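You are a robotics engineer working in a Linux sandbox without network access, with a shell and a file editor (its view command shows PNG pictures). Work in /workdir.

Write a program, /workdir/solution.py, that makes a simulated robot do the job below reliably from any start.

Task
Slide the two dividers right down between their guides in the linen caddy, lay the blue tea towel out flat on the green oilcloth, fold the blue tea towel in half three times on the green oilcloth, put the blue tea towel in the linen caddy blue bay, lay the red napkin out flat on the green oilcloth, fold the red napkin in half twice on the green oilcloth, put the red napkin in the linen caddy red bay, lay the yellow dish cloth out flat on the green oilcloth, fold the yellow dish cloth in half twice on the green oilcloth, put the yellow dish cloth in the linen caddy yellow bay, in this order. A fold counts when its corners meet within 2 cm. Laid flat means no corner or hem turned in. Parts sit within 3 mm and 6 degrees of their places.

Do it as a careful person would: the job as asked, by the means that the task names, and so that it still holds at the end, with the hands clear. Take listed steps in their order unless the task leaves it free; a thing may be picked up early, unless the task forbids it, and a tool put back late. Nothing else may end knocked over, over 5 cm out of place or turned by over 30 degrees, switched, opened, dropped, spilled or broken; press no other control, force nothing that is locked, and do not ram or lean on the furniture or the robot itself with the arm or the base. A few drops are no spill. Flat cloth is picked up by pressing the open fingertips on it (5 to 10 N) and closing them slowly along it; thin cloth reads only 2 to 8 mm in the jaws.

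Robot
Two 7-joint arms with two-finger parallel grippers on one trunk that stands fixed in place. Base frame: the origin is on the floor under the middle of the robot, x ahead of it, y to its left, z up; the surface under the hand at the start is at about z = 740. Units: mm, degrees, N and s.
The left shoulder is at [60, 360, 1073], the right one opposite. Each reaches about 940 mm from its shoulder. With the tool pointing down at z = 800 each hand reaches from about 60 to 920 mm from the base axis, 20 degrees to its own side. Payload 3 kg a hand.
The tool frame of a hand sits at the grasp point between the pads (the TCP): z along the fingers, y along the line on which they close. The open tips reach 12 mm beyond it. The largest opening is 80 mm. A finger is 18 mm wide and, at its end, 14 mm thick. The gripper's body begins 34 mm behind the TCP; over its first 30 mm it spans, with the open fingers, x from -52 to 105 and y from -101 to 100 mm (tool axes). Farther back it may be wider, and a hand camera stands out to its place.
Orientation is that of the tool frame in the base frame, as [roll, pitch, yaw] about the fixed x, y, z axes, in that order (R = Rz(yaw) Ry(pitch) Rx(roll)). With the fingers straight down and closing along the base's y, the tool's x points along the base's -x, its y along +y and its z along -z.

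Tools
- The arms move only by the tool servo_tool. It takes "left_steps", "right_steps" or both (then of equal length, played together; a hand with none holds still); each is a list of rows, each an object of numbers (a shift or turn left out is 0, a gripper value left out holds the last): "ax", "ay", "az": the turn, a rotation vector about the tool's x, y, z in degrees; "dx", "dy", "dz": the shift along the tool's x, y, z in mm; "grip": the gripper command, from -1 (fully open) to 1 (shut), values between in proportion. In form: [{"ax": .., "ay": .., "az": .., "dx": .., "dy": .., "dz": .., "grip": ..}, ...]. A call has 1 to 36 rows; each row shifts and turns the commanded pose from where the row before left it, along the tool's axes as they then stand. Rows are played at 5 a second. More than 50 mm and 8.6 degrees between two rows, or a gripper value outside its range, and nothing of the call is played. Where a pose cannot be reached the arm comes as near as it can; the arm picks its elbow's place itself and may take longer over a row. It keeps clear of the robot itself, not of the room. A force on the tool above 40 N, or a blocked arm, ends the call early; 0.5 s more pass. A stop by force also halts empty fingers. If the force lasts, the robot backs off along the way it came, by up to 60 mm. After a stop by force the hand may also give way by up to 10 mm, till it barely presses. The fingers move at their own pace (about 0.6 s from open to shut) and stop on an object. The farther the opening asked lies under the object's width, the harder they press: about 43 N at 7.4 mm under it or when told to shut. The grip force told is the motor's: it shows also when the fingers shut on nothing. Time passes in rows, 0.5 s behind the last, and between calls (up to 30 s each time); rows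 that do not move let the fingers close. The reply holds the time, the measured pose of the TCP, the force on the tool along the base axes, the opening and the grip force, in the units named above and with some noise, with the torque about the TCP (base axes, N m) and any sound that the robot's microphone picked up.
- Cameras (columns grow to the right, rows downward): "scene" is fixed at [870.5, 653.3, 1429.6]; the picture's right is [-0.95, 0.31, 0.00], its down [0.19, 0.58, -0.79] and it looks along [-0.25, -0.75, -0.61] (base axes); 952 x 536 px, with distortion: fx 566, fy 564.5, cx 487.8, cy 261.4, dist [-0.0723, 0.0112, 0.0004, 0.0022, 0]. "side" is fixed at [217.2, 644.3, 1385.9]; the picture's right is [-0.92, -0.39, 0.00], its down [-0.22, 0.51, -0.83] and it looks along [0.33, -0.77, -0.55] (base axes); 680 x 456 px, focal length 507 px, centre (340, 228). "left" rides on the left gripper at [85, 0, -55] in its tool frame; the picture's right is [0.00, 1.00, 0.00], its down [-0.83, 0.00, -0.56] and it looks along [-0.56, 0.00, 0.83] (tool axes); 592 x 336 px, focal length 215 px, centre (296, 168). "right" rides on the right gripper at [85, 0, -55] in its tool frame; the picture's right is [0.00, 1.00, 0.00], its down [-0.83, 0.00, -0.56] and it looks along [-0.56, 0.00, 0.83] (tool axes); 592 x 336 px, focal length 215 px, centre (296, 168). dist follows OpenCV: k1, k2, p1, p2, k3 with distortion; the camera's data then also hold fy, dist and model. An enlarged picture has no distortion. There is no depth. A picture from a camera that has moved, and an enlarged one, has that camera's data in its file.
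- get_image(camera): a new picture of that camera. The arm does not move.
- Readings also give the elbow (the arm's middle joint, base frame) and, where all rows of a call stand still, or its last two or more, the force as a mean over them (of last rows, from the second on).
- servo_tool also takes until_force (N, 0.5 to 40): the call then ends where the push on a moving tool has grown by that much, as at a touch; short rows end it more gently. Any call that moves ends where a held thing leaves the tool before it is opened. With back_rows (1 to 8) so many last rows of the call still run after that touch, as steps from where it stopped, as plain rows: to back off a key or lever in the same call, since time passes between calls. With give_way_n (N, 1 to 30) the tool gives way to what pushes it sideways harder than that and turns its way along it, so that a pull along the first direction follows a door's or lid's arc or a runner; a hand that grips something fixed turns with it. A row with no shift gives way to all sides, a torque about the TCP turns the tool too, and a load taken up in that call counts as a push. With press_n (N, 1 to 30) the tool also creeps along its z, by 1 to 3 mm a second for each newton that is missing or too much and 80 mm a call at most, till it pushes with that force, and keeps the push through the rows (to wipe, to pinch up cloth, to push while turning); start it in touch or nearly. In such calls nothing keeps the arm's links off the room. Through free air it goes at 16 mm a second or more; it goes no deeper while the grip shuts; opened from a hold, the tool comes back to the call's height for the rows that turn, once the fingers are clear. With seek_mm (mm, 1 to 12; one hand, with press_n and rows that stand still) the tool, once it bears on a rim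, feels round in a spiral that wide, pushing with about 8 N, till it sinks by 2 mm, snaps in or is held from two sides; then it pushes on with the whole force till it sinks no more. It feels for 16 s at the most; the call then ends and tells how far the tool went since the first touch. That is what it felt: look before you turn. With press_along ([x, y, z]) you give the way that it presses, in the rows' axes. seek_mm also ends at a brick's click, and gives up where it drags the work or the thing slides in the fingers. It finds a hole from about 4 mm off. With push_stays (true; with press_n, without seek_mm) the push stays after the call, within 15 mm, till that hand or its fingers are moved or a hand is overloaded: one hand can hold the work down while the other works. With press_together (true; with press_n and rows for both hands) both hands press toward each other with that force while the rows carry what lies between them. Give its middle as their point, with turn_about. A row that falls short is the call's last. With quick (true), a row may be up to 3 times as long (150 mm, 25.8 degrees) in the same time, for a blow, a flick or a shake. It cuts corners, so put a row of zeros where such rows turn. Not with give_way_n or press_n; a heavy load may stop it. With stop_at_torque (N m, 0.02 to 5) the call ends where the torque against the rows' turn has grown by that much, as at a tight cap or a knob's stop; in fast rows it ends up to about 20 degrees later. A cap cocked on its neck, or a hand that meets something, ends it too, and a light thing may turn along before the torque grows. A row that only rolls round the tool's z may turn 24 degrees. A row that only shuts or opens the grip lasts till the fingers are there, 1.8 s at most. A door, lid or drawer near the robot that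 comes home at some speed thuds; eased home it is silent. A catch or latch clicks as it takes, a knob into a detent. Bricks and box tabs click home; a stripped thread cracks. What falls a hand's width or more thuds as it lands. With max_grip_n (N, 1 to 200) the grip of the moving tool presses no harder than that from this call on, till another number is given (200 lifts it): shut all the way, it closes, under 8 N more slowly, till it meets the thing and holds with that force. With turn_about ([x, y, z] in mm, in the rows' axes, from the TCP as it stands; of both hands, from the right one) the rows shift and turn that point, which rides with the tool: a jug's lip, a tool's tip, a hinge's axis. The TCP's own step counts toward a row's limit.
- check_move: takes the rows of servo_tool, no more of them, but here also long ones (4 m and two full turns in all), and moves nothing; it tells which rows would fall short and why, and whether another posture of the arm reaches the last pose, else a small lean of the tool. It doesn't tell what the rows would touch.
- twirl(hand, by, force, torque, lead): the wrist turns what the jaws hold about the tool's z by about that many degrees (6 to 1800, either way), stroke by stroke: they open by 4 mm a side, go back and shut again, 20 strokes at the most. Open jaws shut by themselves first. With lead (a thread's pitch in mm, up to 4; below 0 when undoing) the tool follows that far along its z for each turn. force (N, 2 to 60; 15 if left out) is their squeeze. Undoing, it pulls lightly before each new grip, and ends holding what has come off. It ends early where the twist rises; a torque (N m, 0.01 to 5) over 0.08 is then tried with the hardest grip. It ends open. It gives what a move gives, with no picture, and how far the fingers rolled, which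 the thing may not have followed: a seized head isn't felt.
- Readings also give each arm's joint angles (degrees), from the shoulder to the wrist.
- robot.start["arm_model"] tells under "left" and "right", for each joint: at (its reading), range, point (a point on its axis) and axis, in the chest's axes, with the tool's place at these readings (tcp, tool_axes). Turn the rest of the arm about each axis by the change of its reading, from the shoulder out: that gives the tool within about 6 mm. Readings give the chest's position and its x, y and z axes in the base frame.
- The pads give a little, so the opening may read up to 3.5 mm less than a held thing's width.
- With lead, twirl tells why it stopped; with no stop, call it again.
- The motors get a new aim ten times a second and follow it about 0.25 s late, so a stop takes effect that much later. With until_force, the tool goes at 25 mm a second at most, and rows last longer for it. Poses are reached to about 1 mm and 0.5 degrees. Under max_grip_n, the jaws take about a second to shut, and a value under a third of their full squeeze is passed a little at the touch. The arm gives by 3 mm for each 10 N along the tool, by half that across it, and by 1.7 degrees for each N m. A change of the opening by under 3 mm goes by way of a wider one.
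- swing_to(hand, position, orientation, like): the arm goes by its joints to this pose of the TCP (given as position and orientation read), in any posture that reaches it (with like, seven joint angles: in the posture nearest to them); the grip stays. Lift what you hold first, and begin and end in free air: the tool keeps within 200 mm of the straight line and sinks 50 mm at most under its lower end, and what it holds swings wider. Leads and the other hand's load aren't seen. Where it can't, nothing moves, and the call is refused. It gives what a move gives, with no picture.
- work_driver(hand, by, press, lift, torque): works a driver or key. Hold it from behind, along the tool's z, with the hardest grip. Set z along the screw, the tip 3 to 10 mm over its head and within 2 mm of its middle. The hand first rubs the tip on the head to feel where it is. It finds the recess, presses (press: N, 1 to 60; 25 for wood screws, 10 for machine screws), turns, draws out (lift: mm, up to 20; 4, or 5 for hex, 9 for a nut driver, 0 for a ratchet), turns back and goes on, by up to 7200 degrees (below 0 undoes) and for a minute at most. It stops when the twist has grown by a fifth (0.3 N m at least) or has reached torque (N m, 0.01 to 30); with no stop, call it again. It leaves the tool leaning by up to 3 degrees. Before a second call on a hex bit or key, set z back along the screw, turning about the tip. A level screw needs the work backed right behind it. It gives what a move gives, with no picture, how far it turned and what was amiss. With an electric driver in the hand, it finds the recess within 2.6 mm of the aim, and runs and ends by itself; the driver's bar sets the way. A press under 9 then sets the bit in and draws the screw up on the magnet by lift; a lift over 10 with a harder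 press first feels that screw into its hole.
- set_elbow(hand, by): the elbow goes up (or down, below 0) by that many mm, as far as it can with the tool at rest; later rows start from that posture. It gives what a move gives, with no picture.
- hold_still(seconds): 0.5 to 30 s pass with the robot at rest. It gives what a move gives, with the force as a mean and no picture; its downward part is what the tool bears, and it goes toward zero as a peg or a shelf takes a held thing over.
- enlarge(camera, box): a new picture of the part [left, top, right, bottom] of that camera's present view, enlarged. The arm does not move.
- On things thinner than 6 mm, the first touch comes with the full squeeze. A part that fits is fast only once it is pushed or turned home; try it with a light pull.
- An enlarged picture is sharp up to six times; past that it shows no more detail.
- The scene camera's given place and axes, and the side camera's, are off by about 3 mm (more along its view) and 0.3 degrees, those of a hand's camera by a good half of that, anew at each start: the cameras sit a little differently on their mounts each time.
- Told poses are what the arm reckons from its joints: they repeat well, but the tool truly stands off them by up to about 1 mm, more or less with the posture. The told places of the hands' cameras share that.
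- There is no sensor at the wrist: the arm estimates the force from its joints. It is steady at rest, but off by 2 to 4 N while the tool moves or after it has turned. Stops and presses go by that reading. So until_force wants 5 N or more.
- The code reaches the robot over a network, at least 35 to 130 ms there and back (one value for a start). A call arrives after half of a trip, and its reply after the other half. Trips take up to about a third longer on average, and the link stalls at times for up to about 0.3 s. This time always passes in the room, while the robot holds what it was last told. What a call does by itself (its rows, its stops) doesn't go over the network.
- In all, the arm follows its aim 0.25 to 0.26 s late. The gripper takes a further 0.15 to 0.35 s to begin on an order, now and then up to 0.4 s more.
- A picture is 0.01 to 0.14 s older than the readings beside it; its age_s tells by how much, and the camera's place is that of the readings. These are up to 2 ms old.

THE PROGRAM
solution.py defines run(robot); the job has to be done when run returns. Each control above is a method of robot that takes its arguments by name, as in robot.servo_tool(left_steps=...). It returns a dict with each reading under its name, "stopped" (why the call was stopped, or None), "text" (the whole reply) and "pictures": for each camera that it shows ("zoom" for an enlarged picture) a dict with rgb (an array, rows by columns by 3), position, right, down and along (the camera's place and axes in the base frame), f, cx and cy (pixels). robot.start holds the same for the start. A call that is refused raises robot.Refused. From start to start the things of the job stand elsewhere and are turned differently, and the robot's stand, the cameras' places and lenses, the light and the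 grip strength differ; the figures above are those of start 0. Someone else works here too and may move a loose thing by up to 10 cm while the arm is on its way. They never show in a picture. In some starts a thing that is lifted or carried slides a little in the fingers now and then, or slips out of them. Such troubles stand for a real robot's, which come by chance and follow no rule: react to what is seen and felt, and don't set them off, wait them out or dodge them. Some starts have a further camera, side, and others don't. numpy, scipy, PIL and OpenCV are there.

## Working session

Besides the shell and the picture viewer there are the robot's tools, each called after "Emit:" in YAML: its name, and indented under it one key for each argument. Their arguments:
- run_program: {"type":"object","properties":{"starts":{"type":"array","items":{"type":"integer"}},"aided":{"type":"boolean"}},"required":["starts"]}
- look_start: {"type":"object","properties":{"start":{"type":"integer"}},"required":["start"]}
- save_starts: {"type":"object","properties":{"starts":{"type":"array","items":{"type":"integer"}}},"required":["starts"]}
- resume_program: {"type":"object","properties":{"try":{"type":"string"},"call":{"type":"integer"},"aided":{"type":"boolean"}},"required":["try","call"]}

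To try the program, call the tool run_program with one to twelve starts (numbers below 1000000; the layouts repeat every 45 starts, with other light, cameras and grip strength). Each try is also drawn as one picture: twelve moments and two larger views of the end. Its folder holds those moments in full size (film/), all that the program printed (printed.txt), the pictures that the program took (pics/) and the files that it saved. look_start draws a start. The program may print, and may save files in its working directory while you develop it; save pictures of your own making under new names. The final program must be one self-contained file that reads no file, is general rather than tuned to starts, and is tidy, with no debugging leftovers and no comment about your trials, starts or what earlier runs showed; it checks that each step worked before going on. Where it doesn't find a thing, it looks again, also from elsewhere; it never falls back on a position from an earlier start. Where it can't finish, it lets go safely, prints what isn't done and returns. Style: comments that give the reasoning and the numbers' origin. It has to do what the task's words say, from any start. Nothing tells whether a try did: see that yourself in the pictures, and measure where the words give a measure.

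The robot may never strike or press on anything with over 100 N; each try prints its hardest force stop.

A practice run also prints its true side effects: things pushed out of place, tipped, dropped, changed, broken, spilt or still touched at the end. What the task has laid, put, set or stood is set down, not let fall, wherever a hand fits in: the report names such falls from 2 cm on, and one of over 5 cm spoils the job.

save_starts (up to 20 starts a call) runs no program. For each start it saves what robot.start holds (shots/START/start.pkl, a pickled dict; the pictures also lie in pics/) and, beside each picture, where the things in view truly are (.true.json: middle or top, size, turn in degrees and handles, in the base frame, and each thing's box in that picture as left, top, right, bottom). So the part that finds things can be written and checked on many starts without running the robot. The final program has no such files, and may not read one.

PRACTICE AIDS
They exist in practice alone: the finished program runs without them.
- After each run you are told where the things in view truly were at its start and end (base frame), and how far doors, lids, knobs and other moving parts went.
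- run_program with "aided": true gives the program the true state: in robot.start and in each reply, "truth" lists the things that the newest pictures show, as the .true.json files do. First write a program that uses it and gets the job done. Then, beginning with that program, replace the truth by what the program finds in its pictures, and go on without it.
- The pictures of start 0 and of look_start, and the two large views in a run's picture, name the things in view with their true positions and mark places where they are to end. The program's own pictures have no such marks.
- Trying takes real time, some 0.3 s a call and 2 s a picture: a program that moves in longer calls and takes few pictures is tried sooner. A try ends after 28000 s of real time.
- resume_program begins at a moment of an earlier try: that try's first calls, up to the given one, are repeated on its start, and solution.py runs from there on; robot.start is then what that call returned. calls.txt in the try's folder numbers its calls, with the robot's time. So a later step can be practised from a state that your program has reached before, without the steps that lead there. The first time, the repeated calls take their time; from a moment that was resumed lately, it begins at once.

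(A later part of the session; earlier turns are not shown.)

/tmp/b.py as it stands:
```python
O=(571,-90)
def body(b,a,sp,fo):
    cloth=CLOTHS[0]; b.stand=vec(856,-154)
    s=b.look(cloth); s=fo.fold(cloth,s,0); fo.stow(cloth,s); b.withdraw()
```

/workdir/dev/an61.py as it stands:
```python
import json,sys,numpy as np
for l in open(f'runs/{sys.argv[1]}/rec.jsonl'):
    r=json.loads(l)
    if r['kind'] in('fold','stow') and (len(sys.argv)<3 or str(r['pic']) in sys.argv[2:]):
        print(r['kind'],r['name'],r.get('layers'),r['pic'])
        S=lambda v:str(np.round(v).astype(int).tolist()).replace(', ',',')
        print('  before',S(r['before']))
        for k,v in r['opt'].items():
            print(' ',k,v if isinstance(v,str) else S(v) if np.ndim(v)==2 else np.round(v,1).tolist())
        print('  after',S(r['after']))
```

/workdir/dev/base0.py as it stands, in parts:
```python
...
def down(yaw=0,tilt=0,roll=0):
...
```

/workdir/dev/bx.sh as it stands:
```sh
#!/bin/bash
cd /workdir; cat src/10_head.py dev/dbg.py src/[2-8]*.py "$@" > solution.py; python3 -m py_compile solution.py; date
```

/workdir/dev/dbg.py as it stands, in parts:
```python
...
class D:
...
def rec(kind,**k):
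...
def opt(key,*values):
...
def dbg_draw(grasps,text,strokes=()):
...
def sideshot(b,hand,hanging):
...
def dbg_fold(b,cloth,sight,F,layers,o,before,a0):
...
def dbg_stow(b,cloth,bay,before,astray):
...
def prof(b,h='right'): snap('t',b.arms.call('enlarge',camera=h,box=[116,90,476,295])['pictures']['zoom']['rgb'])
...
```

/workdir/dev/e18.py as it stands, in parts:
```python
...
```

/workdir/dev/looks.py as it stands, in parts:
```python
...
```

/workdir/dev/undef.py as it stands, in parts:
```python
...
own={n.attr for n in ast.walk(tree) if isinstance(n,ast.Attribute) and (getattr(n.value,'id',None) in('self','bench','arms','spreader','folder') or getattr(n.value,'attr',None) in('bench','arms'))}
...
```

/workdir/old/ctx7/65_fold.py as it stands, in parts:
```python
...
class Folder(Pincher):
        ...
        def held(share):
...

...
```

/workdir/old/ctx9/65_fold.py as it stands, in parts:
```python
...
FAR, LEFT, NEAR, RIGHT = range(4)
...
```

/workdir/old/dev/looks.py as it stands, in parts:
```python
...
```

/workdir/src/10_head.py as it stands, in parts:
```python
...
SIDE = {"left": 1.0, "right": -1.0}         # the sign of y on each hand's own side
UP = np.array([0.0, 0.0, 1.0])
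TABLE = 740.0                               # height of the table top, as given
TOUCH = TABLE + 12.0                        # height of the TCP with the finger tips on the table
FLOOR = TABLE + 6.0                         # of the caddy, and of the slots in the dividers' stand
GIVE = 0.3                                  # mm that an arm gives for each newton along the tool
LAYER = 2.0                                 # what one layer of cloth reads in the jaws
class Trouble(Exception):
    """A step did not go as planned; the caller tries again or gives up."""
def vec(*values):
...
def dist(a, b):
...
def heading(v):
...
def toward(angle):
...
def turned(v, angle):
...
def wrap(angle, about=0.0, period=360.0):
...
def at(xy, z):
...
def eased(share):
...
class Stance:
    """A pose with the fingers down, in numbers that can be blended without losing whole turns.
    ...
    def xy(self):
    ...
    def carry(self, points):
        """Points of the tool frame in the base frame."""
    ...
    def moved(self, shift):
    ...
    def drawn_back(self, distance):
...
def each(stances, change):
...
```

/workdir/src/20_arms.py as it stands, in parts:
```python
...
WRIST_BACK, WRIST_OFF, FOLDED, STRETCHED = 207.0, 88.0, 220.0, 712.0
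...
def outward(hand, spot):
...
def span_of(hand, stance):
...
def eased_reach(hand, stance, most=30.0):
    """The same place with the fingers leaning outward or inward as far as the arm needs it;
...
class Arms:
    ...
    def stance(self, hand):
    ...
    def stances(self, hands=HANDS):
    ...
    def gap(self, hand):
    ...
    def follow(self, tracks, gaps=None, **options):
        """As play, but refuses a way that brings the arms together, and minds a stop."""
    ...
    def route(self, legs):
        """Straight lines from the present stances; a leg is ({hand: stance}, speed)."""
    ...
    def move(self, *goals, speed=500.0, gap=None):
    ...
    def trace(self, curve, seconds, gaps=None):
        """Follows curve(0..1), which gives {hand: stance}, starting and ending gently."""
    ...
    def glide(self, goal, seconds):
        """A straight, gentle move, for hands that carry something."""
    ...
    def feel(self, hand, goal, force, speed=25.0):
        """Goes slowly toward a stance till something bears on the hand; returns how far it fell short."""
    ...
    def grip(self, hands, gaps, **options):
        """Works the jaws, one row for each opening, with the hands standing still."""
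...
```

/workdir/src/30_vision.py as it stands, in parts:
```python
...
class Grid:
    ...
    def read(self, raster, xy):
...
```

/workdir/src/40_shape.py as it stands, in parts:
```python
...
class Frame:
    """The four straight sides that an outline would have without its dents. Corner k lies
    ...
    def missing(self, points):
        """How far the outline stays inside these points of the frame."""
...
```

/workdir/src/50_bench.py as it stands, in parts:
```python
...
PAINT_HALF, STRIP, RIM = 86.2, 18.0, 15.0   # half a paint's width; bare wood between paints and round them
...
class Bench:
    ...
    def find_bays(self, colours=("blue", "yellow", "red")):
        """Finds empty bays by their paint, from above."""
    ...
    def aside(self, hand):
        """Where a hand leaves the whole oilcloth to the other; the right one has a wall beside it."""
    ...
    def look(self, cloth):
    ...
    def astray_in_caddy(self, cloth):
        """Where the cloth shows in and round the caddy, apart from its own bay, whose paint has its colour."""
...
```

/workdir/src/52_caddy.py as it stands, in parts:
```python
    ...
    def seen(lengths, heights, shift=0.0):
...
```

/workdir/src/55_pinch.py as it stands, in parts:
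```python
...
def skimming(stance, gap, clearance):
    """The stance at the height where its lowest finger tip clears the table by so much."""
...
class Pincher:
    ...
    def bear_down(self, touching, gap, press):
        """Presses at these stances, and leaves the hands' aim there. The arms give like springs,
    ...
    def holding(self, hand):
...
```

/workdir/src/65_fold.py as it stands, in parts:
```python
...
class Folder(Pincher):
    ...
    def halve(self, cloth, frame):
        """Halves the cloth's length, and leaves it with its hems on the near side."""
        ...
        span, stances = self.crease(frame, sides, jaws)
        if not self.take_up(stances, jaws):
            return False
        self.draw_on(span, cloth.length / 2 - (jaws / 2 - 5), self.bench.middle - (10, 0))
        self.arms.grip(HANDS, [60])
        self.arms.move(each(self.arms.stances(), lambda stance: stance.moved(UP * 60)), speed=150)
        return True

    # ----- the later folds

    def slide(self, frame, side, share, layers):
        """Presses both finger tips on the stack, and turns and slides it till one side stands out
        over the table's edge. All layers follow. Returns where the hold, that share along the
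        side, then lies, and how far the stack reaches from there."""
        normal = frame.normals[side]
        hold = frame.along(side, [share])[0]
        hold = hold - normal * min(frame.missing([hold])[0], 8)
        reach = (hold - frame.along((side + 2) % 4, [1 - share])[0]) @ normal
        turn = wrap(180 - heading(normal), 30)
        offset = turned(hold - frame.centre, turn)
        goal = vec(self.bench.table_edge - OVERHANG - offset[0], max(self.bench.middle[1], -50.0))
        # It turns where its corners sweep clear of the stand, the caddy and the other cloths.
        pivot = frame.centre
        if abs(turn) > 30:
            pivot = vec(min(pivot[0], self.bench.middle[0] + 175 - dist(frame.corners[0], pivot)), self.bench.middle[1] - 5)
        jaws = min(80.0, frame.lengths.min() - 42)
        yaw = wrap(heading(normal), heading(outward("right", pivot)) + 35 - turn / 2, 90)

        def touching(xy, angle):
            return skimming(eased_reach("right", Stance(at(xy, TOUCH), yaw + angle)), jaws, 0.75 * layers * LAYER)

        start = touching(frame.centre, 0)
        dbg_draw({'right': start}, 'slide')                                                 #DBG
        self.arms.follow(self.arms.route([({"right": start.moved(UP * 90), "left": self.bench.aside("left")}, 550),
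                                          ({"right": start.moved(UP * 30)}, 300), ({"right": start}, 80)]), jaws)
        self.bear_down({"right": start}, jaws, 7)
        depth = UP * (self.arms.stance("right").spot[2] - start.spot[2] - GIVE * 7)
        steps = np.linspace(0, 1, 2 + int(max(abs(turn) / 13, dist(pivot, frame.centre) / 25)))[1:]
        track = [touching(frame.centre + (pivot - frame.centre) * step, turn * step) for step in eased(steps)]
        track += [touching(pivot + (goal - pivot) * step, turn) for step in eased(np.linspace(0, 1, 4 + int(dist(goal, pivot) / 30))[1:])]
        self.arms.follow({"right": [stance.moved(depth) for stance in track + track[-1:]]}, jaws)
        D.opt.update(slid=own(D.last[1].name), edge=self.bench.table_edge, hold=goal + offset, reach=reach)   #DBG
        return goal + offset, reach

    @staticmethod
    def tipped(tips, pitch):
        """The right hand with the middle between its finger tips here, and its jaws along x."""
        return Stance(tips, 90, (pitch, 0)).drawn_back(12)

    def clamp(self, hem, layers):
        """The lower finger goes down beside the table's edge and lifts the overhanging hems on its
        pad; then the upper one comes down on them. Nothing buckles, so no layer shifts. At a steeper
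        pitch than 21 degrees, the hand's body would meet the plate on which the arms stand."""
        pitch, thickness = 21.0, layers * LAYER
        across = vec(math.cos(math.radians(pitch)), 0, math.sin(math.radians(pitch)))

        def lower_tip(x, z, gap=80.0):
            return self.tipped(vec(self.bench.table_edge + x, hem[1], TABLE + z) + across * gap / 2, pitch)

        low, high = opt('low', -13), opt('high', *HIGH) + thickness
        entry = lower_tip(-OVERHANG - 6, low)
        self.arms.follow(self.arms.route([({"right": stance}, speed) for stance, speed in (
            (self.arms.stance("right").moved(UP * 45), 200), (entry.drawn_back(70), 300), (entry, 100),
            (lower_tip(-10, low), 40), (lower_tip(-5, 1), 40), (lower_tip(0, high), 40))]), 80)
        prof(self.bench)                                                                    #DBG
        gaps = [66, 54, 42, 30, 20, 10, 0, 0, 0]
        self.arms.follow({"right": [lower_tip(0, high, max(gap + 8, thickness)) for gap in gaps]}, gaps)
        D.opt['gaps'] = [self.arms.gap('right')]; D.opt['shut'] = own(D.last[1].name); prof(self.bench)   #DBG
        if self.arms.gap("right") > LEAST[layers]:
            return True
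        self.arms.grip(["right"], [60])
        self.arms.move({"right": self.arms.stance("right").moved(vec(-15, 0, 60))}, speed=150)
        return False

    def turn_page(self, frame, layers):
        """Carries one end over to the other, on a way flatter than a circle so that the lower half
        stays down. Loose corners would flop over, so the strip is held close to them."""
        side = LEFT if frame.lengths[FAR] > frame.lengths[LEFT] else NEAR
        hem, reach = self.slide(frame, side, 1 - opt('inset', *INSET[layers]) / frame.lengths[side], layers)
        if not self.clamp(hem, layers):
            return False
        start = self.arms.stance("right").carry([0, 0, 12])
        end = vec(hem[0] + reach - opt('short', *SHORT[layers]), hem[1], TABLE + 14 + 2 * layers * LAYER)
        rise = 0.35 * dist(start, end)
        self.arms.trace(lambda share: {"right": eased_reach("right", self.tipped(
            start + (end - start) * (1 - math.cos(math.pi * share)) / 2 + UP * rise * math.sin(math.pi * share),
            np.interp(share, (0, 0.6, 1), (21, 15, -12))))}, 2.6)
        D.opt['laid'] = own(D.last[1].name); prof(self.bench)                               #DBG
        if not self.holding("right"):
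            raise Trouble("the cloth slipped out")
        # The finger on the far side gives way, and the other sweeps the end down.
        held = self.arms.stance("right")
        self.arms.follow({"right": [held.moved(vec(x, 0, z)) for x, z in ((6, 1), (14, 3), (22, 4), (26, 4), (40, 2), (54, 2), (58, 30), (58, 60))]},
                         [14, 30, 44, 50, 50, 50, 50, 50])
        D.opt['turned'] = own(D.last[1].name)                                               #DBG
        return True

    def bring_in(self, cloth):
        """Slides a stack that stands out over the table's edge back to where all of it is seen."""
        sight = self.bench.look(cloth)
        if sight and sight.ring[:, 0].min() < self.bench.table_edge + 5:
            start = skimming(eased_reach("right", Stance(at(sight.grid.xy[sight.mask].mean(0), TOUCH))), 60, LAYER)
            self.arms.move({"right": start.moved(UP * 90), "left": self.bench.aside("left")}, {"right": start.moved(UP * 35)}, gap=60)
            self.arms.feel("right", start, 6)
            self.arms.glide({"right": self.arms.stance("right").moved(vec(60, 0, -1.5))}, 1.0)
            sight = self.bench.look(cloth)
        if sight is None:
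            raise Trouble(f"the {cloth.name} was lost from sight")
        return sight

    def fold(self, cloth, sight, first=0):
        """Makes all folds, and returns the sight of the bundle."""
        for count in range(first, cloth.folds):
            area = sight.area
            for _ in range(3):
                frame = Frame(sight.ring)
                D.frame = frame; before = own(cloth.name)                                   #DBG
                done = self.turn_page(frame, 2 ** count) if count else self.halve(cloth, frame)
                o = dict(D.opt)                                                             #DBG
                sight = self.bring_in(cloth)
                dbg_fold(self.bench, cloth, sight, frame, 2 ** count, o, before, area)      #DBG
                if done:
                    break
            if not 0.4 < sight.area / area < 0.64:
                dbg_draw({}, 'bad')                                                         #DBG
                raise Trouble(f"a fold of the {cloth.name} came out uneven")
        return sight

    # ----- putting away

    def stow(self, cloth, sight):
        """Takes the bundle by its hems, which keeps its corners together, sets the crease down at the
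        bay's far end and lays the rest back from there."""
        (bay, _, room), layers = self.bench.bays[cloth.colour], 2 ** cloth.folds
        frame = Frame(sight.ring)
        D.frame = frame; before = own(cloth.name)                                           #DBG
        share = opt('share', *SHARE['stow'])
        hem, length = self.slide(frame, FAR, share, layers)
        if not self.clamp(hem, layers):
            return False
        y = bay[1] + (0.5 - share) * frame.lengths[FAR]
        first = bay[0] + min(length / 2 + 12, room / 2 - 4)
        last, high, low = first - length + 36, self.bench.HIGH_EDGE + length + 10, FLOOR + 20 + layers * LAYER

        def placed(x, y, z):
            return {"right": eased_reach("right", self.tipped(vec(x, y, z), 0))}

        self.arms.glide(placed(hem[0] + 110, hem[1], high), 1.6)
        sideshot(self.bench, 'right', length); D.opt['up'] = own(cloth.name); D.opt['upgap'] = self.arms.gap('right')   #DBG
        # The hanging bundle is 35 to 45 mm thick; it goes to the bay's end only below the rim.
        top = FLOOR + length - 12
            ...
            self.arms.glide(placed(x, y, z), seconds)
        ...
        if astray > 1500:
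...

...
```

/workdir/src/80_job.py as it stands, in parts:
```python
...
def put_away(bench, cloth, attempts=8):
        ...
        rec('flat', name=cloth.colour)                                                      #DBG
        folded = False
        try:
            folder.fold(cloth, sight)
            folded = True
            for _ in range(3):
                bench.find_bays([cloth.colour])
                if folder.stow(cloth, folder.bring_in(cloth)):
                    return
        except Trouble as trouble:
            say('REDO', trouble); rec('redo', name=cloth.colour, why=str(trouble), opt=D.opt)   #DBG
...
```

View /workdir/view/a.png

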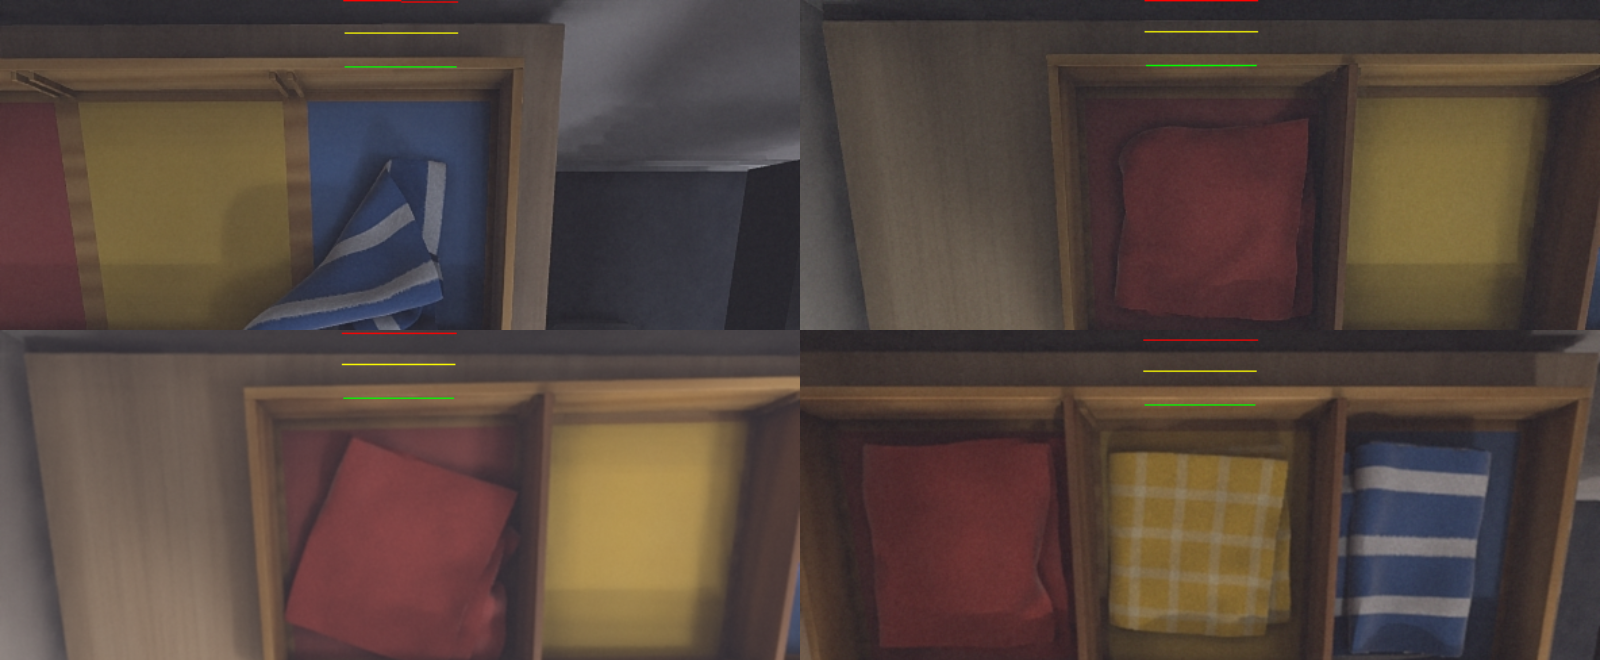

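```bash
cd /workdir; mkdir -p old/ctx13; cp src/65_fold.py old/ctx13/65_fold_B.py; python3 - <<'E'
f='src/65_fold.py'
s=open(f).read(); a=s.index('    # ----- the later folds')
s=s[:a]+'''    # ----- the later folds

    @staticmethod
    def tipped(hand, tips, pitch):
        """A hand with the middle between its finger tips here, its jaws along x and its camera outward."""
        return Stance(tips, -90 * SIDE[hand], (pitch, 0)).drawn_back(12)

    def at_brink(self, hand, y, x, z, gap=80.0):
        """A hand whose lower finger tip is x and z from the table's edge. At a steeper pitch than
        21 degrees, its body would meet the plate on which the arms stand."""
        rise = toward(21) * gap / 2
        return self.tipped(hand, vec(self.bench.table_edge + x + rise[0], y, TABLE + z + rise[1]), 21)

    def slide(self, frame, side, shares, layers, overhang):
        """Presses both finger tips on the stack, and turns and slides it till one side stands out
        over the table's edge. All layers follow. Returns the y of each hand's hold, which is its
        share along that side, and how far the stack reaches from there."""
        normal, holds = frame.normals[side], frame.along(side, list(shares.values()))
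        holds -= np.outer(np.minimum(frame.missing(holds), 8), normal)
        reach = np.mean((holds - frame.along((side + 2) % 4, 1 - np.array(list(shares.values())))) @ normal)
        turn = wrap(180 - heading(normal), 30)
        offsets = dict(zip(shares, (turned(hold - frame.centre, turn) for hold in holds)))
        # Close to its own shoulder, the right arm cannot fold up far enough.
        lane = self.bench.middle[1]
        while span_of("right", self.at_brink("right", lane + offsets["right"][1], -25, -13).drawn_back(35)) < FOLDED:
            lane += 5
        goal = vec(self.bench.table_edge - overhang - np.mean([offset[0] for offset in offsets.values()]), lane)
        jaws = min(80.0, frame.lengths.min() - 42)
        yaw = wrap(heading(normal), heading(outward("right", frame.centre)) + 35 - turn / 2, 90)

        def touching(xy, angle):
            return skimming(eased_reach("right", Stance(at(xy, TOUCH), yaw + angle)), jaws, 0.75 * layers * LAYER)

        start = touching(frame.centre, 0)
        dbg_draw({'right': start}, 'slide')                                                 #DBG
        self.arms.follow(self.arms.route([({"right": start.moved(UP * 90), "left": self.bench.aside("left")}, 550),
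                                          ({"right": start.moved(UP * 30)}, 300), ({"right": start}, 80)]), jaws)
        self.bear_down({"right": start}, jaws, 7)
        depth = UP * (self.arms.stance("right").spot[2] - start.spot[2] - GIVE * 7)
        # It turns where its corners sweep clear of the table's edge, the stand and the other cloths.
        pivot = self.bench.middle - (30, 5) if abs(turn) > 30 else frame.centre
        steps = np.linspace(0, 1, 2 + int(max(abs(turn) / 13, dist(pivot, frame.centre) / 25)))[1:]
        track = [touching(frame.centre + (pivot - frame.centre) * step, turn * step) for step in eased(steps)]
        track += [touching(pivot + (goal - pivot) * step, turn) for step in eased(np.linspace(0, 1, 4 + int(dist(goal, pivot) / 30))[1:])]
        self.arms.follow({"right": [stance.moved(depth) for stance in track + track[-1:]]}, jaws)
        D.opt.update(slid=own(D.last[1].name), edge=self.bench.table_edge, hold=[goal + o for o in offsets.values()], reach=reach, over=overhang)   #DBG
        return each(offsets, lambda offset: lane + offset[1]), reach

    def clamp(self, holds, layers, overhang):
        """The lower finger goes down beside the table's edge and lifts the overhanging hems on its
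        pad; then the upper one comes down on them. Nothing buckles, so no layer shifts."""
        def lower_tips(x, z, gap=80.0):
            return {hand: self.at_brink(hand, y, x, z, gap) for hand, y in holds.items()}

        high = 6 + layers
        entry = lower_tips(-overhang - 6, -13)
        self.arms.follow(self.arms.route([
            ({"right": self.arms.stance("right").moved(UP * 45)}, 200),
            ({hand: eased_reach(hand, stance.drawn_back(60)) for hand, stance in entry.items()}, 400),
            (each(entry, lambda stance: stance.drawn_back(30)), 120), (entry, 100),
            (lower_tips(9 - overhang, -13), 40), (lower_tips(-5, 1), 40), (lower_tips(0, high), 40)]), 80)
        for h in holds: prof(self.bench, h)                                                 #DBG
        gaps = [66, 54, 42, 30, 20, 10, 0, 0, 0]
        self.arms.follow({hand: [lower_tips(0, high, gap + 8)[hand] for gap in gaps] for hand in holds}, gaps)
        D.opt['gaps'] = [self.arms.gap(h) for h in holds]; D.opt['shut'] = own(D.last[1].name); [prof(self.bench, h) for h in holds]   #DBG
        if all(self.arms.gap(hand) > LEAST[layers] for hand in holds):
            return True
        self.arms.grip(holds, [60])
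        self.arms.move(each(self.arms.stances(holds), lambda stance: stance.moved(vec(-15, 0, 45))), speed=150)
        return False

    def turn_page(self, frame, side, layers, overhang):
        """Carries one side over to the other, on a way flatter than a circle so that the lower half
        stays down. Corners farther than 110 mm from a hold flop over, and loose ones much sooner;
        so one hand holds close to those, and a wide side takes both hands."""
        width = frame.lengths[side]
        shares = {"left": 32 / width, "right": 1 - 32 / width} if width > 200 else {"right": 1 - opt('inset', *INSET) / width}
        holds, reach = self.slide(frame, side, shares, layers, overhang)
        if not self.clamp(holds, layers, overhang):
            return False
        start = self.arms.stance("right").carry([0, 0, 12])[::2]
        end = vec(self.bench.table_edge - overhang + reach - opt('short', *SHORT[layers]), TABLE + 14 + 2 * layers * LAYER)

        def turning(share):
            x, z = start + (end - start) * (1 - math.cos(math.pi * share)) / 2 + (0, 0.35 * dist(start, end) * math.sin(math.pi * share))
            pitch = np.interp(share, (0, 0.6, 1), (21, 15, -12))
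            return {hand: eased_reach(hand, self.tipped(hand, vec(x, y, z), pitch)) for hand, y in holds.items()}

        self.arms.trace(turning, 2.6)
        D.opt['laid'] = own(D.last[1].name); prof(self.bench)                               #DBG
        if not all(map(self.holding, holds)):
            raise Trouble("the cloth slipped out")
        # The finger on the far side gives way, and the other sweeps the end down.
        sweep = ((6, 1), (14, 3), (22, 4), (26, 4), (40, 2), (54, 2), (58, 30), (58, 60))
        self.arms.follow(each(self.arms.stances(holds), lambda held: [held.moved(vec(x, 0, z)) for x, z in sweep]),
                         [14, 30, 44, 50, 50, 50, 50, 50])
        D.opt['turned'] = own(D.last[1].name)                                               #DBG
        return True

    def bring_in(self, cloth):
        """Slides a stack that stands out over the table's edge back to where all of it is seen."""
        sight = self.bench.look(cloth)
        if sight and sight.ring[:, 0].min() < self.bench.table_edge + 5:
            start = skimming(eased_reach("right", Stance(at(sight.grid.xy[sight.mask].mean(0), TOUCH))), 60, LAYER)
            self.arms.move({"right": start.moved(UP * 90), "left": self.bench.aside("left")}, {"right": start.moved(UP * 35)}, gap=60)
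            self.arms.feel("right", start, 6)
            self.arms.glide({"right": self.arms.stance("right").moved(vec(70, 0, -1.5))}, 1.0)
            sight = self.bench.look(cloth)
        if sight is None:
            raise Trouble(f"the {cloth.name} was lost from sight")
        return sight

    def fold(self, cloth, sight, first=0):
        """Makes all folds, and returns the sight of the bundle. The last fold is across the others,
        so that all layers end in single hems on the bundle's far side, with the corners on the right."""
        for count, side in enumerate({2: (None, LEFT), 3: (None, NEAR, RIGHT)}[cloth.folds]):
            if count < first: continue                                                      #DBG
            area = sight.area
            for miss in range(3):
                frame = Frame(sight.ring)
                D.frame = frame; before = own(cloth.name)                                   #DBG
                done = self.turn_page(frame, side, 2 ** count, opt('over', *OVERHANG) + 3 * miss) if count else self.halve(cloth, frame)
                o = dict(D.opt)                                                             #DBG
                sight, side = self.bring_in(cloth), NEAR
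                dbg_fold(self.bench, cloth, sight, frame, 2 ** count, o, before, area)      #DBG
                if done:
                    break
            if not 0.4 < sight.area / area < 0.64:
                dbg_draw({}, 'bad')                                                         #DBG
                raise Trouble(f"a fold of the {cloth.name} came out uneven")
        return sight

    # ----- putting away

    def lay_in(self, cloth, length, aside):
        """Sets the hanging bundle's crease down at one end of its bay, and lays the rest back from
        there. The hand holds it so far `aside` from its middle. The towel only fits crosswise."""
        bay, _, room = self.bench.bays[cloth.colour]
        yaw, way, first = (90, vec(1, 0), room / 2 - 4) if cloth.width / 2 < room else (0, vec(0, 1), PAINT_HALF)
        first = min(first, length / 2 + 12)
        # Past 32 mm to the right of the caddy's middle, the hand's body would come near the wall.
        last, low = max(first - length + 36, -32 if yaw == 0 else -first), FLOOR + 24 + 2 ** cloth.folds
        high, top = self.bench.HIGH_EDGE + length + 10, FLOOR + length - 12

        def placed(along, z):
            return {"right": eased_reach("right", Stance(at(bay + way * along + turned(vec(0, aside), yaw - 90), z + 12), yaw))}

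        self.arms.glide({"right": eased_reach("right", Stance(at(self.arms.stance("right").xy + (95, 0), high + 12), 90))}, 1.6)
        sideshot(self.bench, 'right', length); D.opt['up'] = own(cloth.name); D.opt['upgap'] = self.arms.gap('right')   #DBG
        # The hanging bundle is 35 to 45 mm thick; it goes to the bay's end only below the rim.
        for along, z, seconds in ((first - 15, high, 2.0), (first - 15, top + 32, 0.6), (first, top + 8, 0.6)):
            self.arms.glide(placed(along, z), seconds)
        self.arms.trace(lambda share: placed(first + (last - first) * math.sin(share * math.pi / 2), low + (top - low)
                                             * math.cos(share * math.pi / 2) * (1 - 0.3 * math.sin(share * math.pi))), 1.8)
        D.opt['laid'] = own(cloth.name); prof(self.bench)                                   #DBG
        if not self.holding("right"):
            raise Trouble("the cloth slipped out")
        self.arms.follow({"right": [placed(last, low + rise)["right"] for rise in (0, 0, 0, 0, 15, 40, 70)]}, 44)

    def stow(self, cloth, sight):
        """Takes the bundle by its hems, which keeps its corners together, and lays it in its bay."""
        layers, side = 2 ** cloth.folds, FAR
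        for miss in range(3):
            frame, overhang = Frame(sight.ring), opt('over', *OVERHANG) + 3 * miss
            D.frame = frame; before = own(cloth.name)                                       #DBG
            width, inset = frame.lengths[side], opt('inset', *INSET_STOW)
            holds, length = self.slide(frame, side, {"right": inset / width}, layers, overhang)
            if self.clamp(holds, layers, overhang):
                self.lay_in(cloth, length, width / 2 - inset)
                astray = self.bench.astray_in_caddy(cloth)[1].sum()
                dbg_stow(self.bench, cloth, self.bench.bays[cloth.colour].centre, before, astray)   #DBG
                if astray > 1500:
                    raise Trouble(f"the {cloth.name} hangs out of its bay")
                return
            rec('miss', name=cloth.colour, opt=D.opt, before=before)                        #DBG
            sight, side = self.bring_in(cloth), NEAR
        raise Trouble(f"the {cloth.name} could not be taken by all its layers")

OVERHANG = (19,); LEAST={2:2.2,4:3.2,8:4.6}; SHORT = {2: (36,), 4: (40,)}; INSET=(42,); INSET_STOW=(42,)
'''
open(f,'w').write(s)
f='src/80_job.py'
s=open(f).read()
a=s.index('        folded = False'); b=s.index('        except Trouble')
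s=s[:a]+'''        folded = False
        try:
            folder.fold(cloth, sight)
            bench.find_bays([cloth.colour])
            folded = True
            return folder.stow(cloth, folder.bring_in(cloth))
'''+s[b:]
open(f,'w').write(s)
E
dev/bx.sh dev/e18.py /tmp/b.py; python3 dev/undef.py 2>&1 | grep -v "unused local" | head
```

```text
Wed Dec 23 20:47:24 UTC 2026
undefined ROUNDS in put_away
unused methods ['find_oilcloth', 'fit_both']
unused globals ['Fitter', 'dbg_turned', 'one', 'put_away', 'run']
unknown attrs []
```

Emit:
resume_program:
  try: "009_start3"
  call: 32
  aided: true

```text
start 3: the program ran to its end; ended at 167 s after 74 calls; force stops 0; side effects: none; picture: runs/067_start3/film.png
truly, at the start (base frame, mm): divider middle [853.0, -146.0, 769.0], turned 83.0 degrees; divider middle [902.0, -152.0, 769.0], turned 83.0 degrees; blue tea towel middle [644.0, -101.0, 758.0], its own corners [[604.0, -214.0, 742.0], [602.0, -99.0, 741.0], [692.0, -20.0, 741.0], [787.0, -167.0, 742.0]], 27% lying open; green oilcloth top [571.0, -90.0, 740.0], turned 90.0 degrees; linen caddy blue bay top [476.0, -445.0, 746.0], turned 90.0 degrees; red napkin middle [509.0, 199.0, 759.0], its own corners [[517.0, 115.0, 741.0], [598.0, 196.0, 768.0], [541.0, 328.0, 752.0], [432.0, 155.0, 741.0]], 28% lying open; linen caddy red bay top [814.0, -445.0, 746.0], turned 90.0 degrees; yellow dish cloth middle [739.0, 265.0, 754.0], its own corners [[854.0, 272.0, 753.0], [804.0, 287.0, 741.0], [624.0, 312.0, 741.0], [703.0, 159.0, 742.0]], 37% lying open; linen caddy yellow bay top [636.0, -445.0, 746.0], turned 90.0 degrees; linen caddy middle [654.0, -445.0, 762.0], turned -90.0 degrees; green baguette pizza middle [566.0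, 461.0, 761.0], turned 88.0 degrees; serving board middle [566.0, 495.0, 746.0], turned 90.0 degrees; red baguette pizza middle [566.0, 529.0, 761.0], turned 93.0 degrees; divider stand middle [877.0, -149.0, 750.0], turned 83.0 degrees
truly, at the end (base frame, mm): divider middle [852.0, -146.0, 769.0], turned 83.0 degrees; divider middle [902.0, -152.0, 769.0], turned 83.0 degrees; blue tea towel middle [477.0, -463.0, 754.0], its own corners [[518.0, -524.0, 755.0], [533.0, -520.0, 751.0], [537.0, -536.0, 757.0], [524.0, -537.0, 766.0]], 14% lying open; green oilcloth top [571.0, -90.0, 740.0], turned 90.0 degrees; linen caddy blue bay top [476.0, -445.0, 746.0], turned 90.0 degrees; red napkin middle [510.0, 199.0, 758.0], its own corners [[534.0, 105.0, 741.0], [598.0, 196.0, 768.0], [541.0, 328.0, 752.0], [432.0, 155.0, 741.0]], 28% lying open; linen caddy red bay top [814.0, -445.0, 746.0], turned 90.0 degrees; yellow dish cloth middle [739.0, 265.0, 754.0], its own corners [[854.0, 272.0, 753.0], [804.0, 287.0, 741.0], [624.0, 312.0, 741.0], [703.0, 159.0, 742.0]], 37% lying open; linen caddy yellow bay top [636.0, -445.0, 746.0], turned 90.0 degrees; linen caddy middle [654.0, -445.0, 762.0], turned -90.0 degrees
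```

```bash
cd /workdir; python3 dev/an61.py 067_start3; cat runs/067_start3/log.txt | tail -8;  python3 dev/looks.py 067 330 '*' 3
```

```text
fold blue 1 3
  before [[718,-295,756],[727,113,743],[436,101,741],[441,-302,744]]
  act M
  gaps [2.7, 2.7]
  shut [[728,-274,755],[727,95,742],[436,84,741],[443,-286,745]]
  up [[722,-101,754],[732,-75,760],[449,-76,759],[439,-89,756]]
  upgap [2.7, 2.7]
  laid [[461,61,741],[466,62,742],[467,-226,745],[462,-234,741]]
  after [[461,61,741],[465,62,742],[467,-226,745],[462,-234,741]]
fold blue 2 11
  before [[461,61,741],[465,62,742],[467,-226,745],[462,-234,741]]
  over 19
  act slide
  slid [[344,65,737],[348,66,740],[344,-223,741],[340,-230,737]]
  edge 356.0
  hold [[337,33],[337,-199]]
  reach 203.9
  gaps [3.5, 3.1]
  shut [[350,45,773],[351,56,776],[350,-216,775],[345,-222,770]]
  short 36
  laid [[509,46,787],[513,57,787],[510,-215,788],[505,-223,787]]
  turned [[530,56,756],[540,62,753],[548,-222,741],[537,-228,748]]
  after [[530,56,756],[540,62,753],[548,-222,741],[537,-228,748]]
fold blue 4 17
  before [[530,56,756],[540,62,753],[548,-222,741],[537,-228,748]]
  over 19
  inset 42
  act slide
  slid [[631,-126,756],[637,-136,753],[353,-147,742],[347,-134,748]]
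  edge 356.0
  hold [[337,-101]]
  reach 298.8
  gaps [4.3]
  shut [[625,-128,756],[631,-138,753],[355,-147,762],[358,-134,773]]
  short 40
  laid [[628,-126,754],[631,-138,752],[602,-147,776],[607,-133,785]]
  turned [[630,-126,748],[633,-139,748],[627,-146,748],[637,-130,751]]
  after [[630,-126,748],[633,-139,748],[627,-146,748],[637,-130,751]]
stow blue None 23
  before [[630,-126,748],[633,-139,748],[627,-146,748],[637,-130,751]]
  over 19
  inset 42
  act slide
  slid [[347,-44,748],[347,-30,748],[352,-24,749],[340,-38,751]]
  edge 356.0
  hold [[337,-72]]
  reach 153.8
  gaps [8.2]
  shut [[354,-43,769],[351,-29,767],[358,-22,769],[352,-37,777]]
  up [[450,-43,973],[446,-30,972],[455,-22,971],[450,-38,981]]
  upgap 7.4
  laid [[519,-474,791],[533,-471,793],[540,-479,792],[524,-474,801]]
  after [[518,-524,755],[533,-520,751],[537,-536,757],[524,-537,766]]
[49 t=132 r=151] elbow right [10.6, 19.0, -4.0, 85.2, 3.6, 98.7, 6.5]
[51 t=132 r=152] look 16 0.14 own [[630,-126,748],[633,-139,748],[627,-146,748],[637,-130,751]] open 0.14 top 773.0
[53 t=132 r=153] fold 4 [8, 9, 10, 13, 19, 20] 0.52
[53 t=132 r=153] act slide  [10.  5.  4.  7.]
[55 t=136 r=161] bear ['z10.3 lack1.7 f1.7']
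[71 t=163 r=245] elbow right [-14.9, -16.0, 19.8, 148.0, -22.8, 51.0, -70.7]
[72 t=163 r=245] stow [8, 9, 10, 13, 19, 20] [13, 14, 16, 16, 19, 22] 0
[74 t=167 r=248] elbow right [5.0, 19.0, 2.4, 85.5, 2.1, 98.8, 7.2]
```

View /workdir/view/a.png

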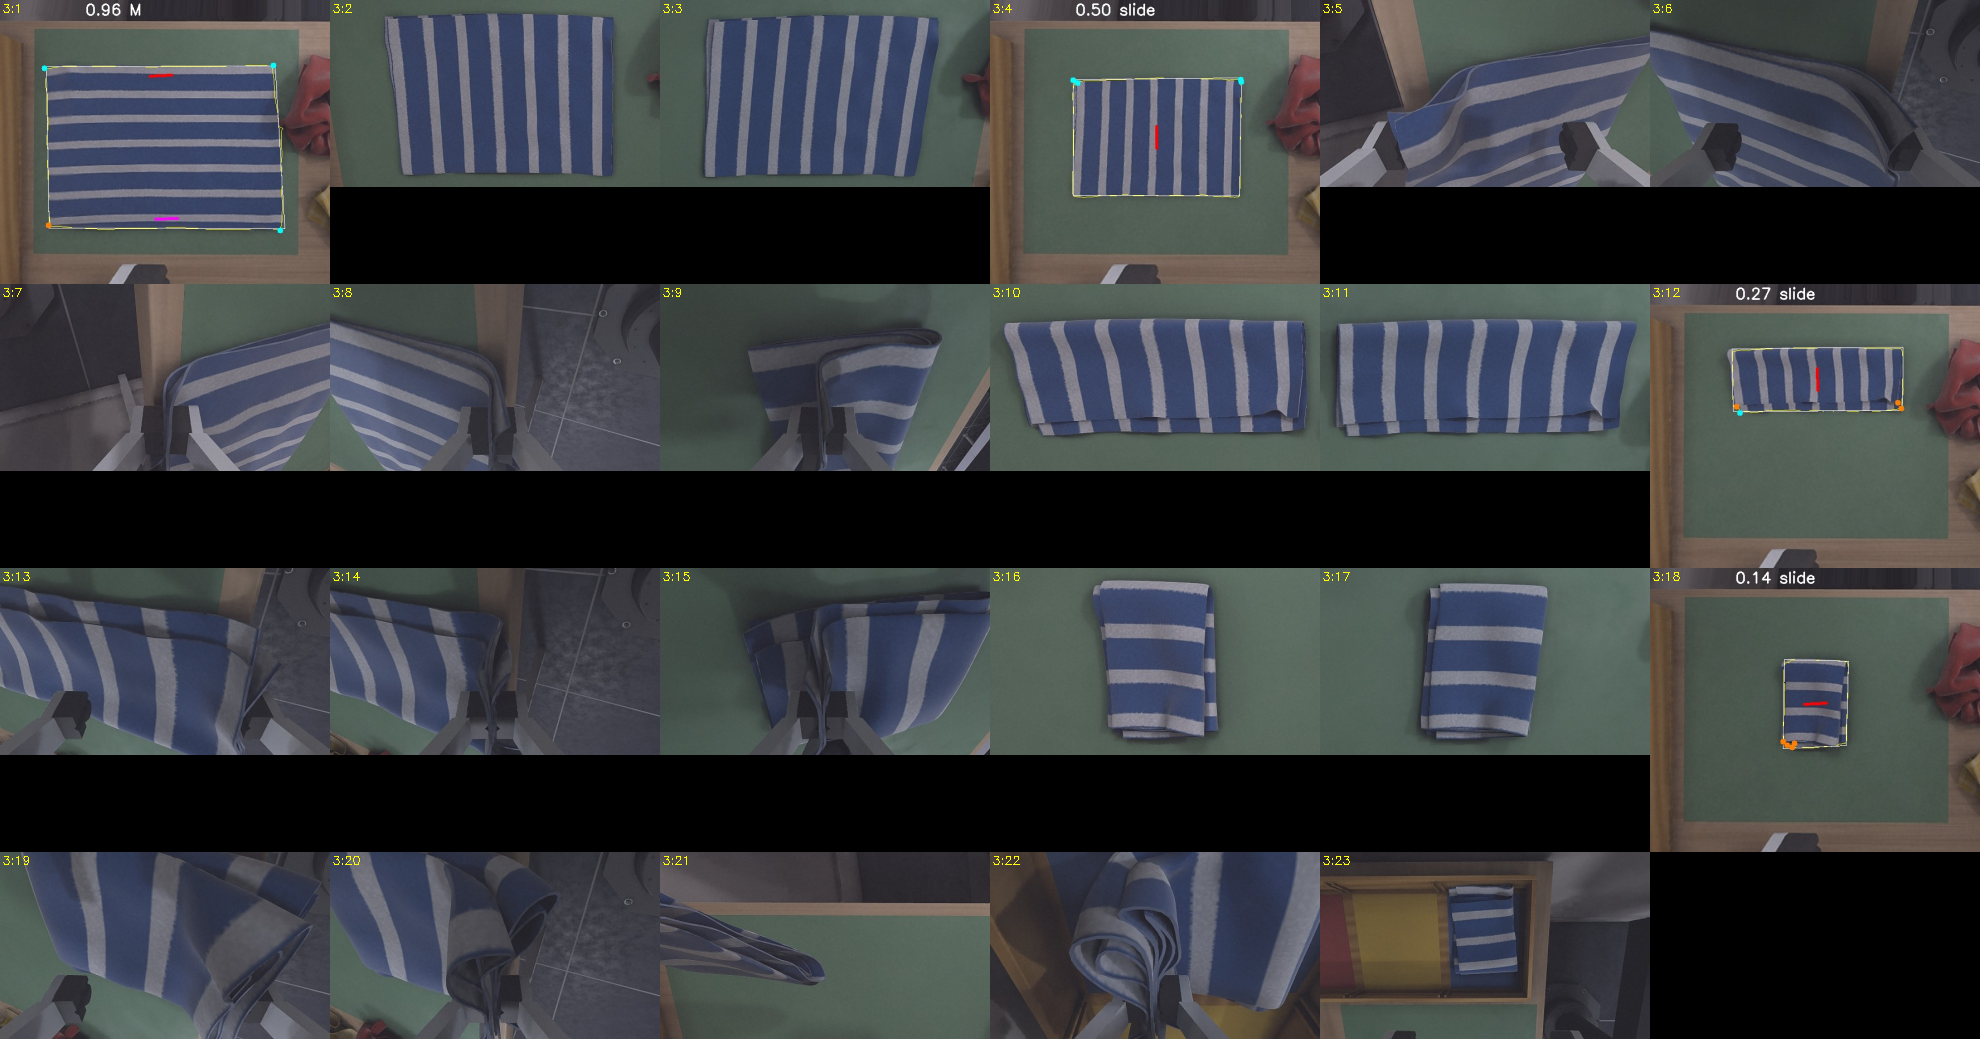

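```bash
cd /workdir; python3 - <<'E'
import json,glob,numpy as np,itertools
for d in sorted(glob.glob('runs/058_start*')+glob.glob('runs/06[5-7]_start*')):
    try: L=open(d+'/rec.jsonl').readlines()
    except: continue
    for l in L:
        r=json.loads(l)
        if r['kind']=='fold' and r['layers']==1 and len(r['after']):
            c=np.array(r['after']); u=np.array(r['opt'].get('up',c)); b=np.array(r['before']); k=np.argsort(c[:,1]); out=[]
            for p in (k[:2],k[2:]):
                top,bot=p[np.argsort(-c[p,2])]
                out.append((np.round(c[top]-c[bot]).astype(int).tolist(), int(b[top,2]-740),int(b[bot,2]-740)))
            print(d[5:],r['name'][0],out,np.round(r['l0']).tolist(),np.round(r['l1']).tolist())
E
```

```text
058_start103 b [([-1, -2, 2], 1, 2), ([-2, -1, 1], 1, 1)] [410.0, 296.0, 412.0, 296.0] [412.0, 149.0, 418.0, 148.0]
058_start103 r [([-1, -1, 0], 1, 1), ([2, -3, 7], 10, 1)] [290.0, 295.0, 293.0, 296.0] [291.0, 145.0, 294.0, 146.0]
058_start103 y [([6, 9, 13], 12, 3), ([3, 0, 11], 11, 1)] [252.0, 256.0, 255.0, 257.0] [256.0, 128.0, 255.0, 128.0]
058_start108 b [([3, 1, 6], 4, 4), ([0, -10, 8], 6, 4)] [411.0, 296.0, 405.0, 298.0] [407.0, 145.0, 419.0, 149.0]
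058_start108 r [([-1, -2, 0], 1, 14), ([1, -1, 1], 1, 1)] [284.0, 296.0, 287.0, 288.0] [292.0, 147.0, 295.0, 147.0]
058_start108 y [([0, 8, 2], 1, 2), ([2, 5, 6], 3, 11)] [251.0, 255.0, 251.0, 256.0] [255.0, 130.0, 262.0, 129.0]
058_start109 r [([2, 2, 5], 1, 9), ([-1, 0, 1], 1, 1)] [289.0, 290.0, 292.0, 292.0] [292.0, 145.0, 293.0, 145.0]
058_start109 y [([-15, -21, 0], 1, 1), ([-1, 1, 4], 1, 1)] [255.0, 258.0, 255.0, 257.0] [260.0, 128.0, 258.0, 129.0]
058_start119 r [([5, 10, 1], 1, 1), ([0, 1, 8], 1, 15)] [289.0, 298.0, 288.0, 289.0] [294.0, 145.0, 290.0, 144.0]
058_start119 r [([33, -14, 10], 9, 16), ([2, 13, 9], 1, 3)] [284.0, 293.0, 289.0, 278.0] [292.0, 141.0, 307.0, 155.0]
058_start90 r [([-2, -4, 9], 1, 8), ([4, -1, 1], 1, 5)] [290.0, 288.0, 291.0, 290.0] [292.0, 143.0, 292.0, 142.0]
058_start90 y [([0, -2, 3], 3, 1), ([0, -4, 2], 1, 2)] [255.0, 252.0, 253.0, 256.0] [256.0, 126.0, 259.0, 125.0]
058_start91 r [([-7, 11, 11], 1, 1), ([2, -6, 5], 9, 1)] [283.0, 293.0, 290.0, 286.0] [289.0, 147.0, 301.0, 144.0]
058_start91 y [([2, -2, 9], 9, 12), ([7, -13, 1], 1, 1)] [255.0, 258.0, 254.0, 258.0] [257.0, 129.0, 258.0, 128.0]
058_start93 r [([0, 2, 1], 1, 8), ([0, 4, 1], 1, 1)] [286.0, 296.0, 291.0, 290.0] [294.0, 146.0, 293.0, 147.0]
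058_start94 r [([2, 1, 1], 1, 3), ([0, 2, 1], 1, 3)] [283.0, 290.0, 289.0, 288.0] [292.0, 143.0, 294.0, 143.0]
058_start95 b [([-31, -4, 5], 8, 1), ([-27, -5, 7], 8, 7)] [407.0, 299.0, 401.0, 279.0] [405.0, 161.0, 420.0, 162.0]
058_start95 r [([2, -2, 5], 4, 5), ([5, -1, 2], 5, 3)] [285.0, 294.0, 293.0, 292.0] [294.0, 144.0, 294.0, 143.0]
058_start95 y [([2, 4, 8], 9, 1), ([2, 2, 1], 1, 1)] [254.0, 255.0, 255.0, 256.0] [259.0, 126.0, 257.0, 128.0]
058_start99 b [([-2, 2, 3], 2, 1), ([2, -4, 10], 8, 1)] [413.0, 297.0, 418.0, 294.0] [417.0, 148.0, 416.0, 148.0]
058_start99 r [([29, -10, 9], 12, 1), ([-5, -10, 9], 1, 6)] [292.0, 296.0, 290.0, 289.0] [295.0, 143.0, 299.0, 157.0]
058_start99 y [([0, -2, 9], 8, 2), ([0, -4, 2], 1, 1)] [243.0, 251.0, 256.0, 255.0] [254.0, 129.0, 258.0, 128.0]
065_start3 b [([3, -1, 4], 4, 16), ([2, -6, 0], 1, 3)] [415.0, 288.0, 402.0, 285.0] [410.0, 145.0, 414.0, 144.0]
066_start3 b [([5, 8, 4], 1, 4), ([4, 0, 1], 3, 16)] [415.0, 288.0, 403.0, 285.0] [292.0, 208.0, 296.0, 203.0]
067_start3 b [([5, 8, 4], 1, 4), ([4, 1, 1], 3, 16)] [415.0, 288.0, 403.0, 285.0] [293.0, 208.0, 296.0, 204.0]
```

```bash
cd /workdir; grep -n "look\|act" runs/058_start91/log.txt | sed -n 12,50p | cut -c1-170; python3 dev/looks.py 058 250 look 91:14-32 97:36-70
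```

```text
52:[117 t=172 r=419] act A1.03  [10.  6. 26.  3.]
56:[129 t=195 r=474] look 18 0.70 own [[298,127,700],[278,-223,665],[501,-207,743],[549,87,741]] open 0.71 top 757.0
57:[129 t=195 r=474] act in  
58:[135 t=205 r=490] look 19 0.90 own [[382,103,741],[350,-241,761],[623,-232,743],[674,61,741]] open 0.89 top 761.0
59:[135 t=205 r=490] act A1.09  [ 3.  5.  0. 13.]
66:[150 t=233 r=556] look 20 0.76 own [[294,145,690],[290,-202,703],[536,-151,744],[543,149,741]] open 0.77 top 756.0
67:[150 t=233 r=556] act in  
68:[156 t=241 r=573] look 21 0.90 own [[371,123,741],[381,-227,745],[657,-176,744],[664,124,741]] open 0.89 top 756.0
69:[156 t=241 r=573] act A1.11  [1. 4. 4. 7.]
75:[170 t=264 r=631] look 22 0.77 own [[293,140,694],[291,-205,705],[537,-147,745],[546,147,741]] open 0.77 top 757.0
76:[170 t=264 r=631] act in  
77:[176 t=274 r=651] look 23 0.89 own [[371,118,741],[379,-231,743],[653,-173,744],[664,121,741]] open 0.88 top 756.0
78:[176 t=274 r=651] act A1.13  [1. 5. 3. 6.]
83:[189 t=296 r=713] look 24 0.76 own [[295,143,697],[289,-200,693],[529,-170,745],[549,135,741]] open 0.77 top 757.0
84:[189 t=296 r=713] act in  
85:[195 t=305 r=731] look 25 0.90 own [[377,115,741],[372,-233,747],[650,-200,744],[669,105,741]] open 0.9 top 757.0
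86:[195 t=305 r=731] act A1.09  [ 4.  5.  3. 10.]
90:[208 t=327 r=802] look 26 0.77 own [[295,150,700],[288,-193,700],[530,-155,744],[551,144,741]] open 0.78 top 756.0
91:[208 t=327 r=802] act in  
92:[214 t=337 r=827] look 27 0.90 own [[378,128,741],[375,-223,746],[649,-180,744],[670,118,741]] open 0.9 top 756.0
93:[214 t=337 r=827] act A1.07  [ 2.  4.  3. 13.]
98:[227 t=360 r=880] look 28 0.75 own [[293,145,696],[292,-201,690],[526,-167,743],[546,136,741]] open 0.76 top 756.0
99:[227 t=360 r=880] act in  
100:[233 t=370 r=895] look 29 0.91 own [[378,121,742],[373,-229,747],[650,-192,743],[669,110,741]] open 0.9 top 756.0
101:[233 t=370 r=895] act A1.07  [ 2.  5.  4. 12.]
106:[247 t=397 r=954] look 30 0.78 own [[296,137,699],[292,-206,704],[540,-161,743],[552,141,741]] open 0.79 top 756.0
107:[247 t=397 r=954] act in  
108:[253 t=405 r=969] look 31 0.90 own [[375,114,741],[377,-235,744],[656,-187,743],[667,115,741]] open 0.9 top 755.0
109:[253 t=405 r=969] act A1.10  [2. 5. 5. 7.]
116:[269 t=435 r=1034] look 32 0.82 own [[294,137,683],[299,-207,710],[537,-273,741],[536,144,741]] open 0.82 top 755.0
117:[269 t=435 r=1034] act in  
118:[275 t=444 r=1051] look 33 0.99 own [[369,116,741],[391,-254,768],[660,-297,741],[661,117,741]] open 0.99 top 768.0
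119:[275 t=444 r=1051] act crimp [0.4 0.7 0.8 7.7] [ 6.  4.  4. 27.]
123:[285 t=460 r=1085] look 34 0.99 own [[369,116,741],[372,-283,755],[658,-297,741],[661,116,741]] open 0.99 top 756.0
124:[287 t=460 r=1087] look 34 0.99 own [[369,116,741],[372,-283,755],[658,-297,741],[661,116,741]] open 0.99 top 756.0
125:[287 t=460 r=1087] act FLAT [0.2 0.5 0.9 3.5] [4. 5. 4. 7.]
127:[293 t=464 r=1092] look 37 0.99 own [[369,116,741],[372,-283,755],[658,-297,741],[661,116,741]] open 0.99 top 756.0
128:[295 t=464 r=1094] look 37 0.99 own [[369,116,741],[372,-283,755],[658,-297,741],[661,116,741]] open 0.99 top 756.0
129:[295 t=464 r=1094] act FLAT [0.5 0.2 0.9 3.3] [4. 5. 4. 7.]
```

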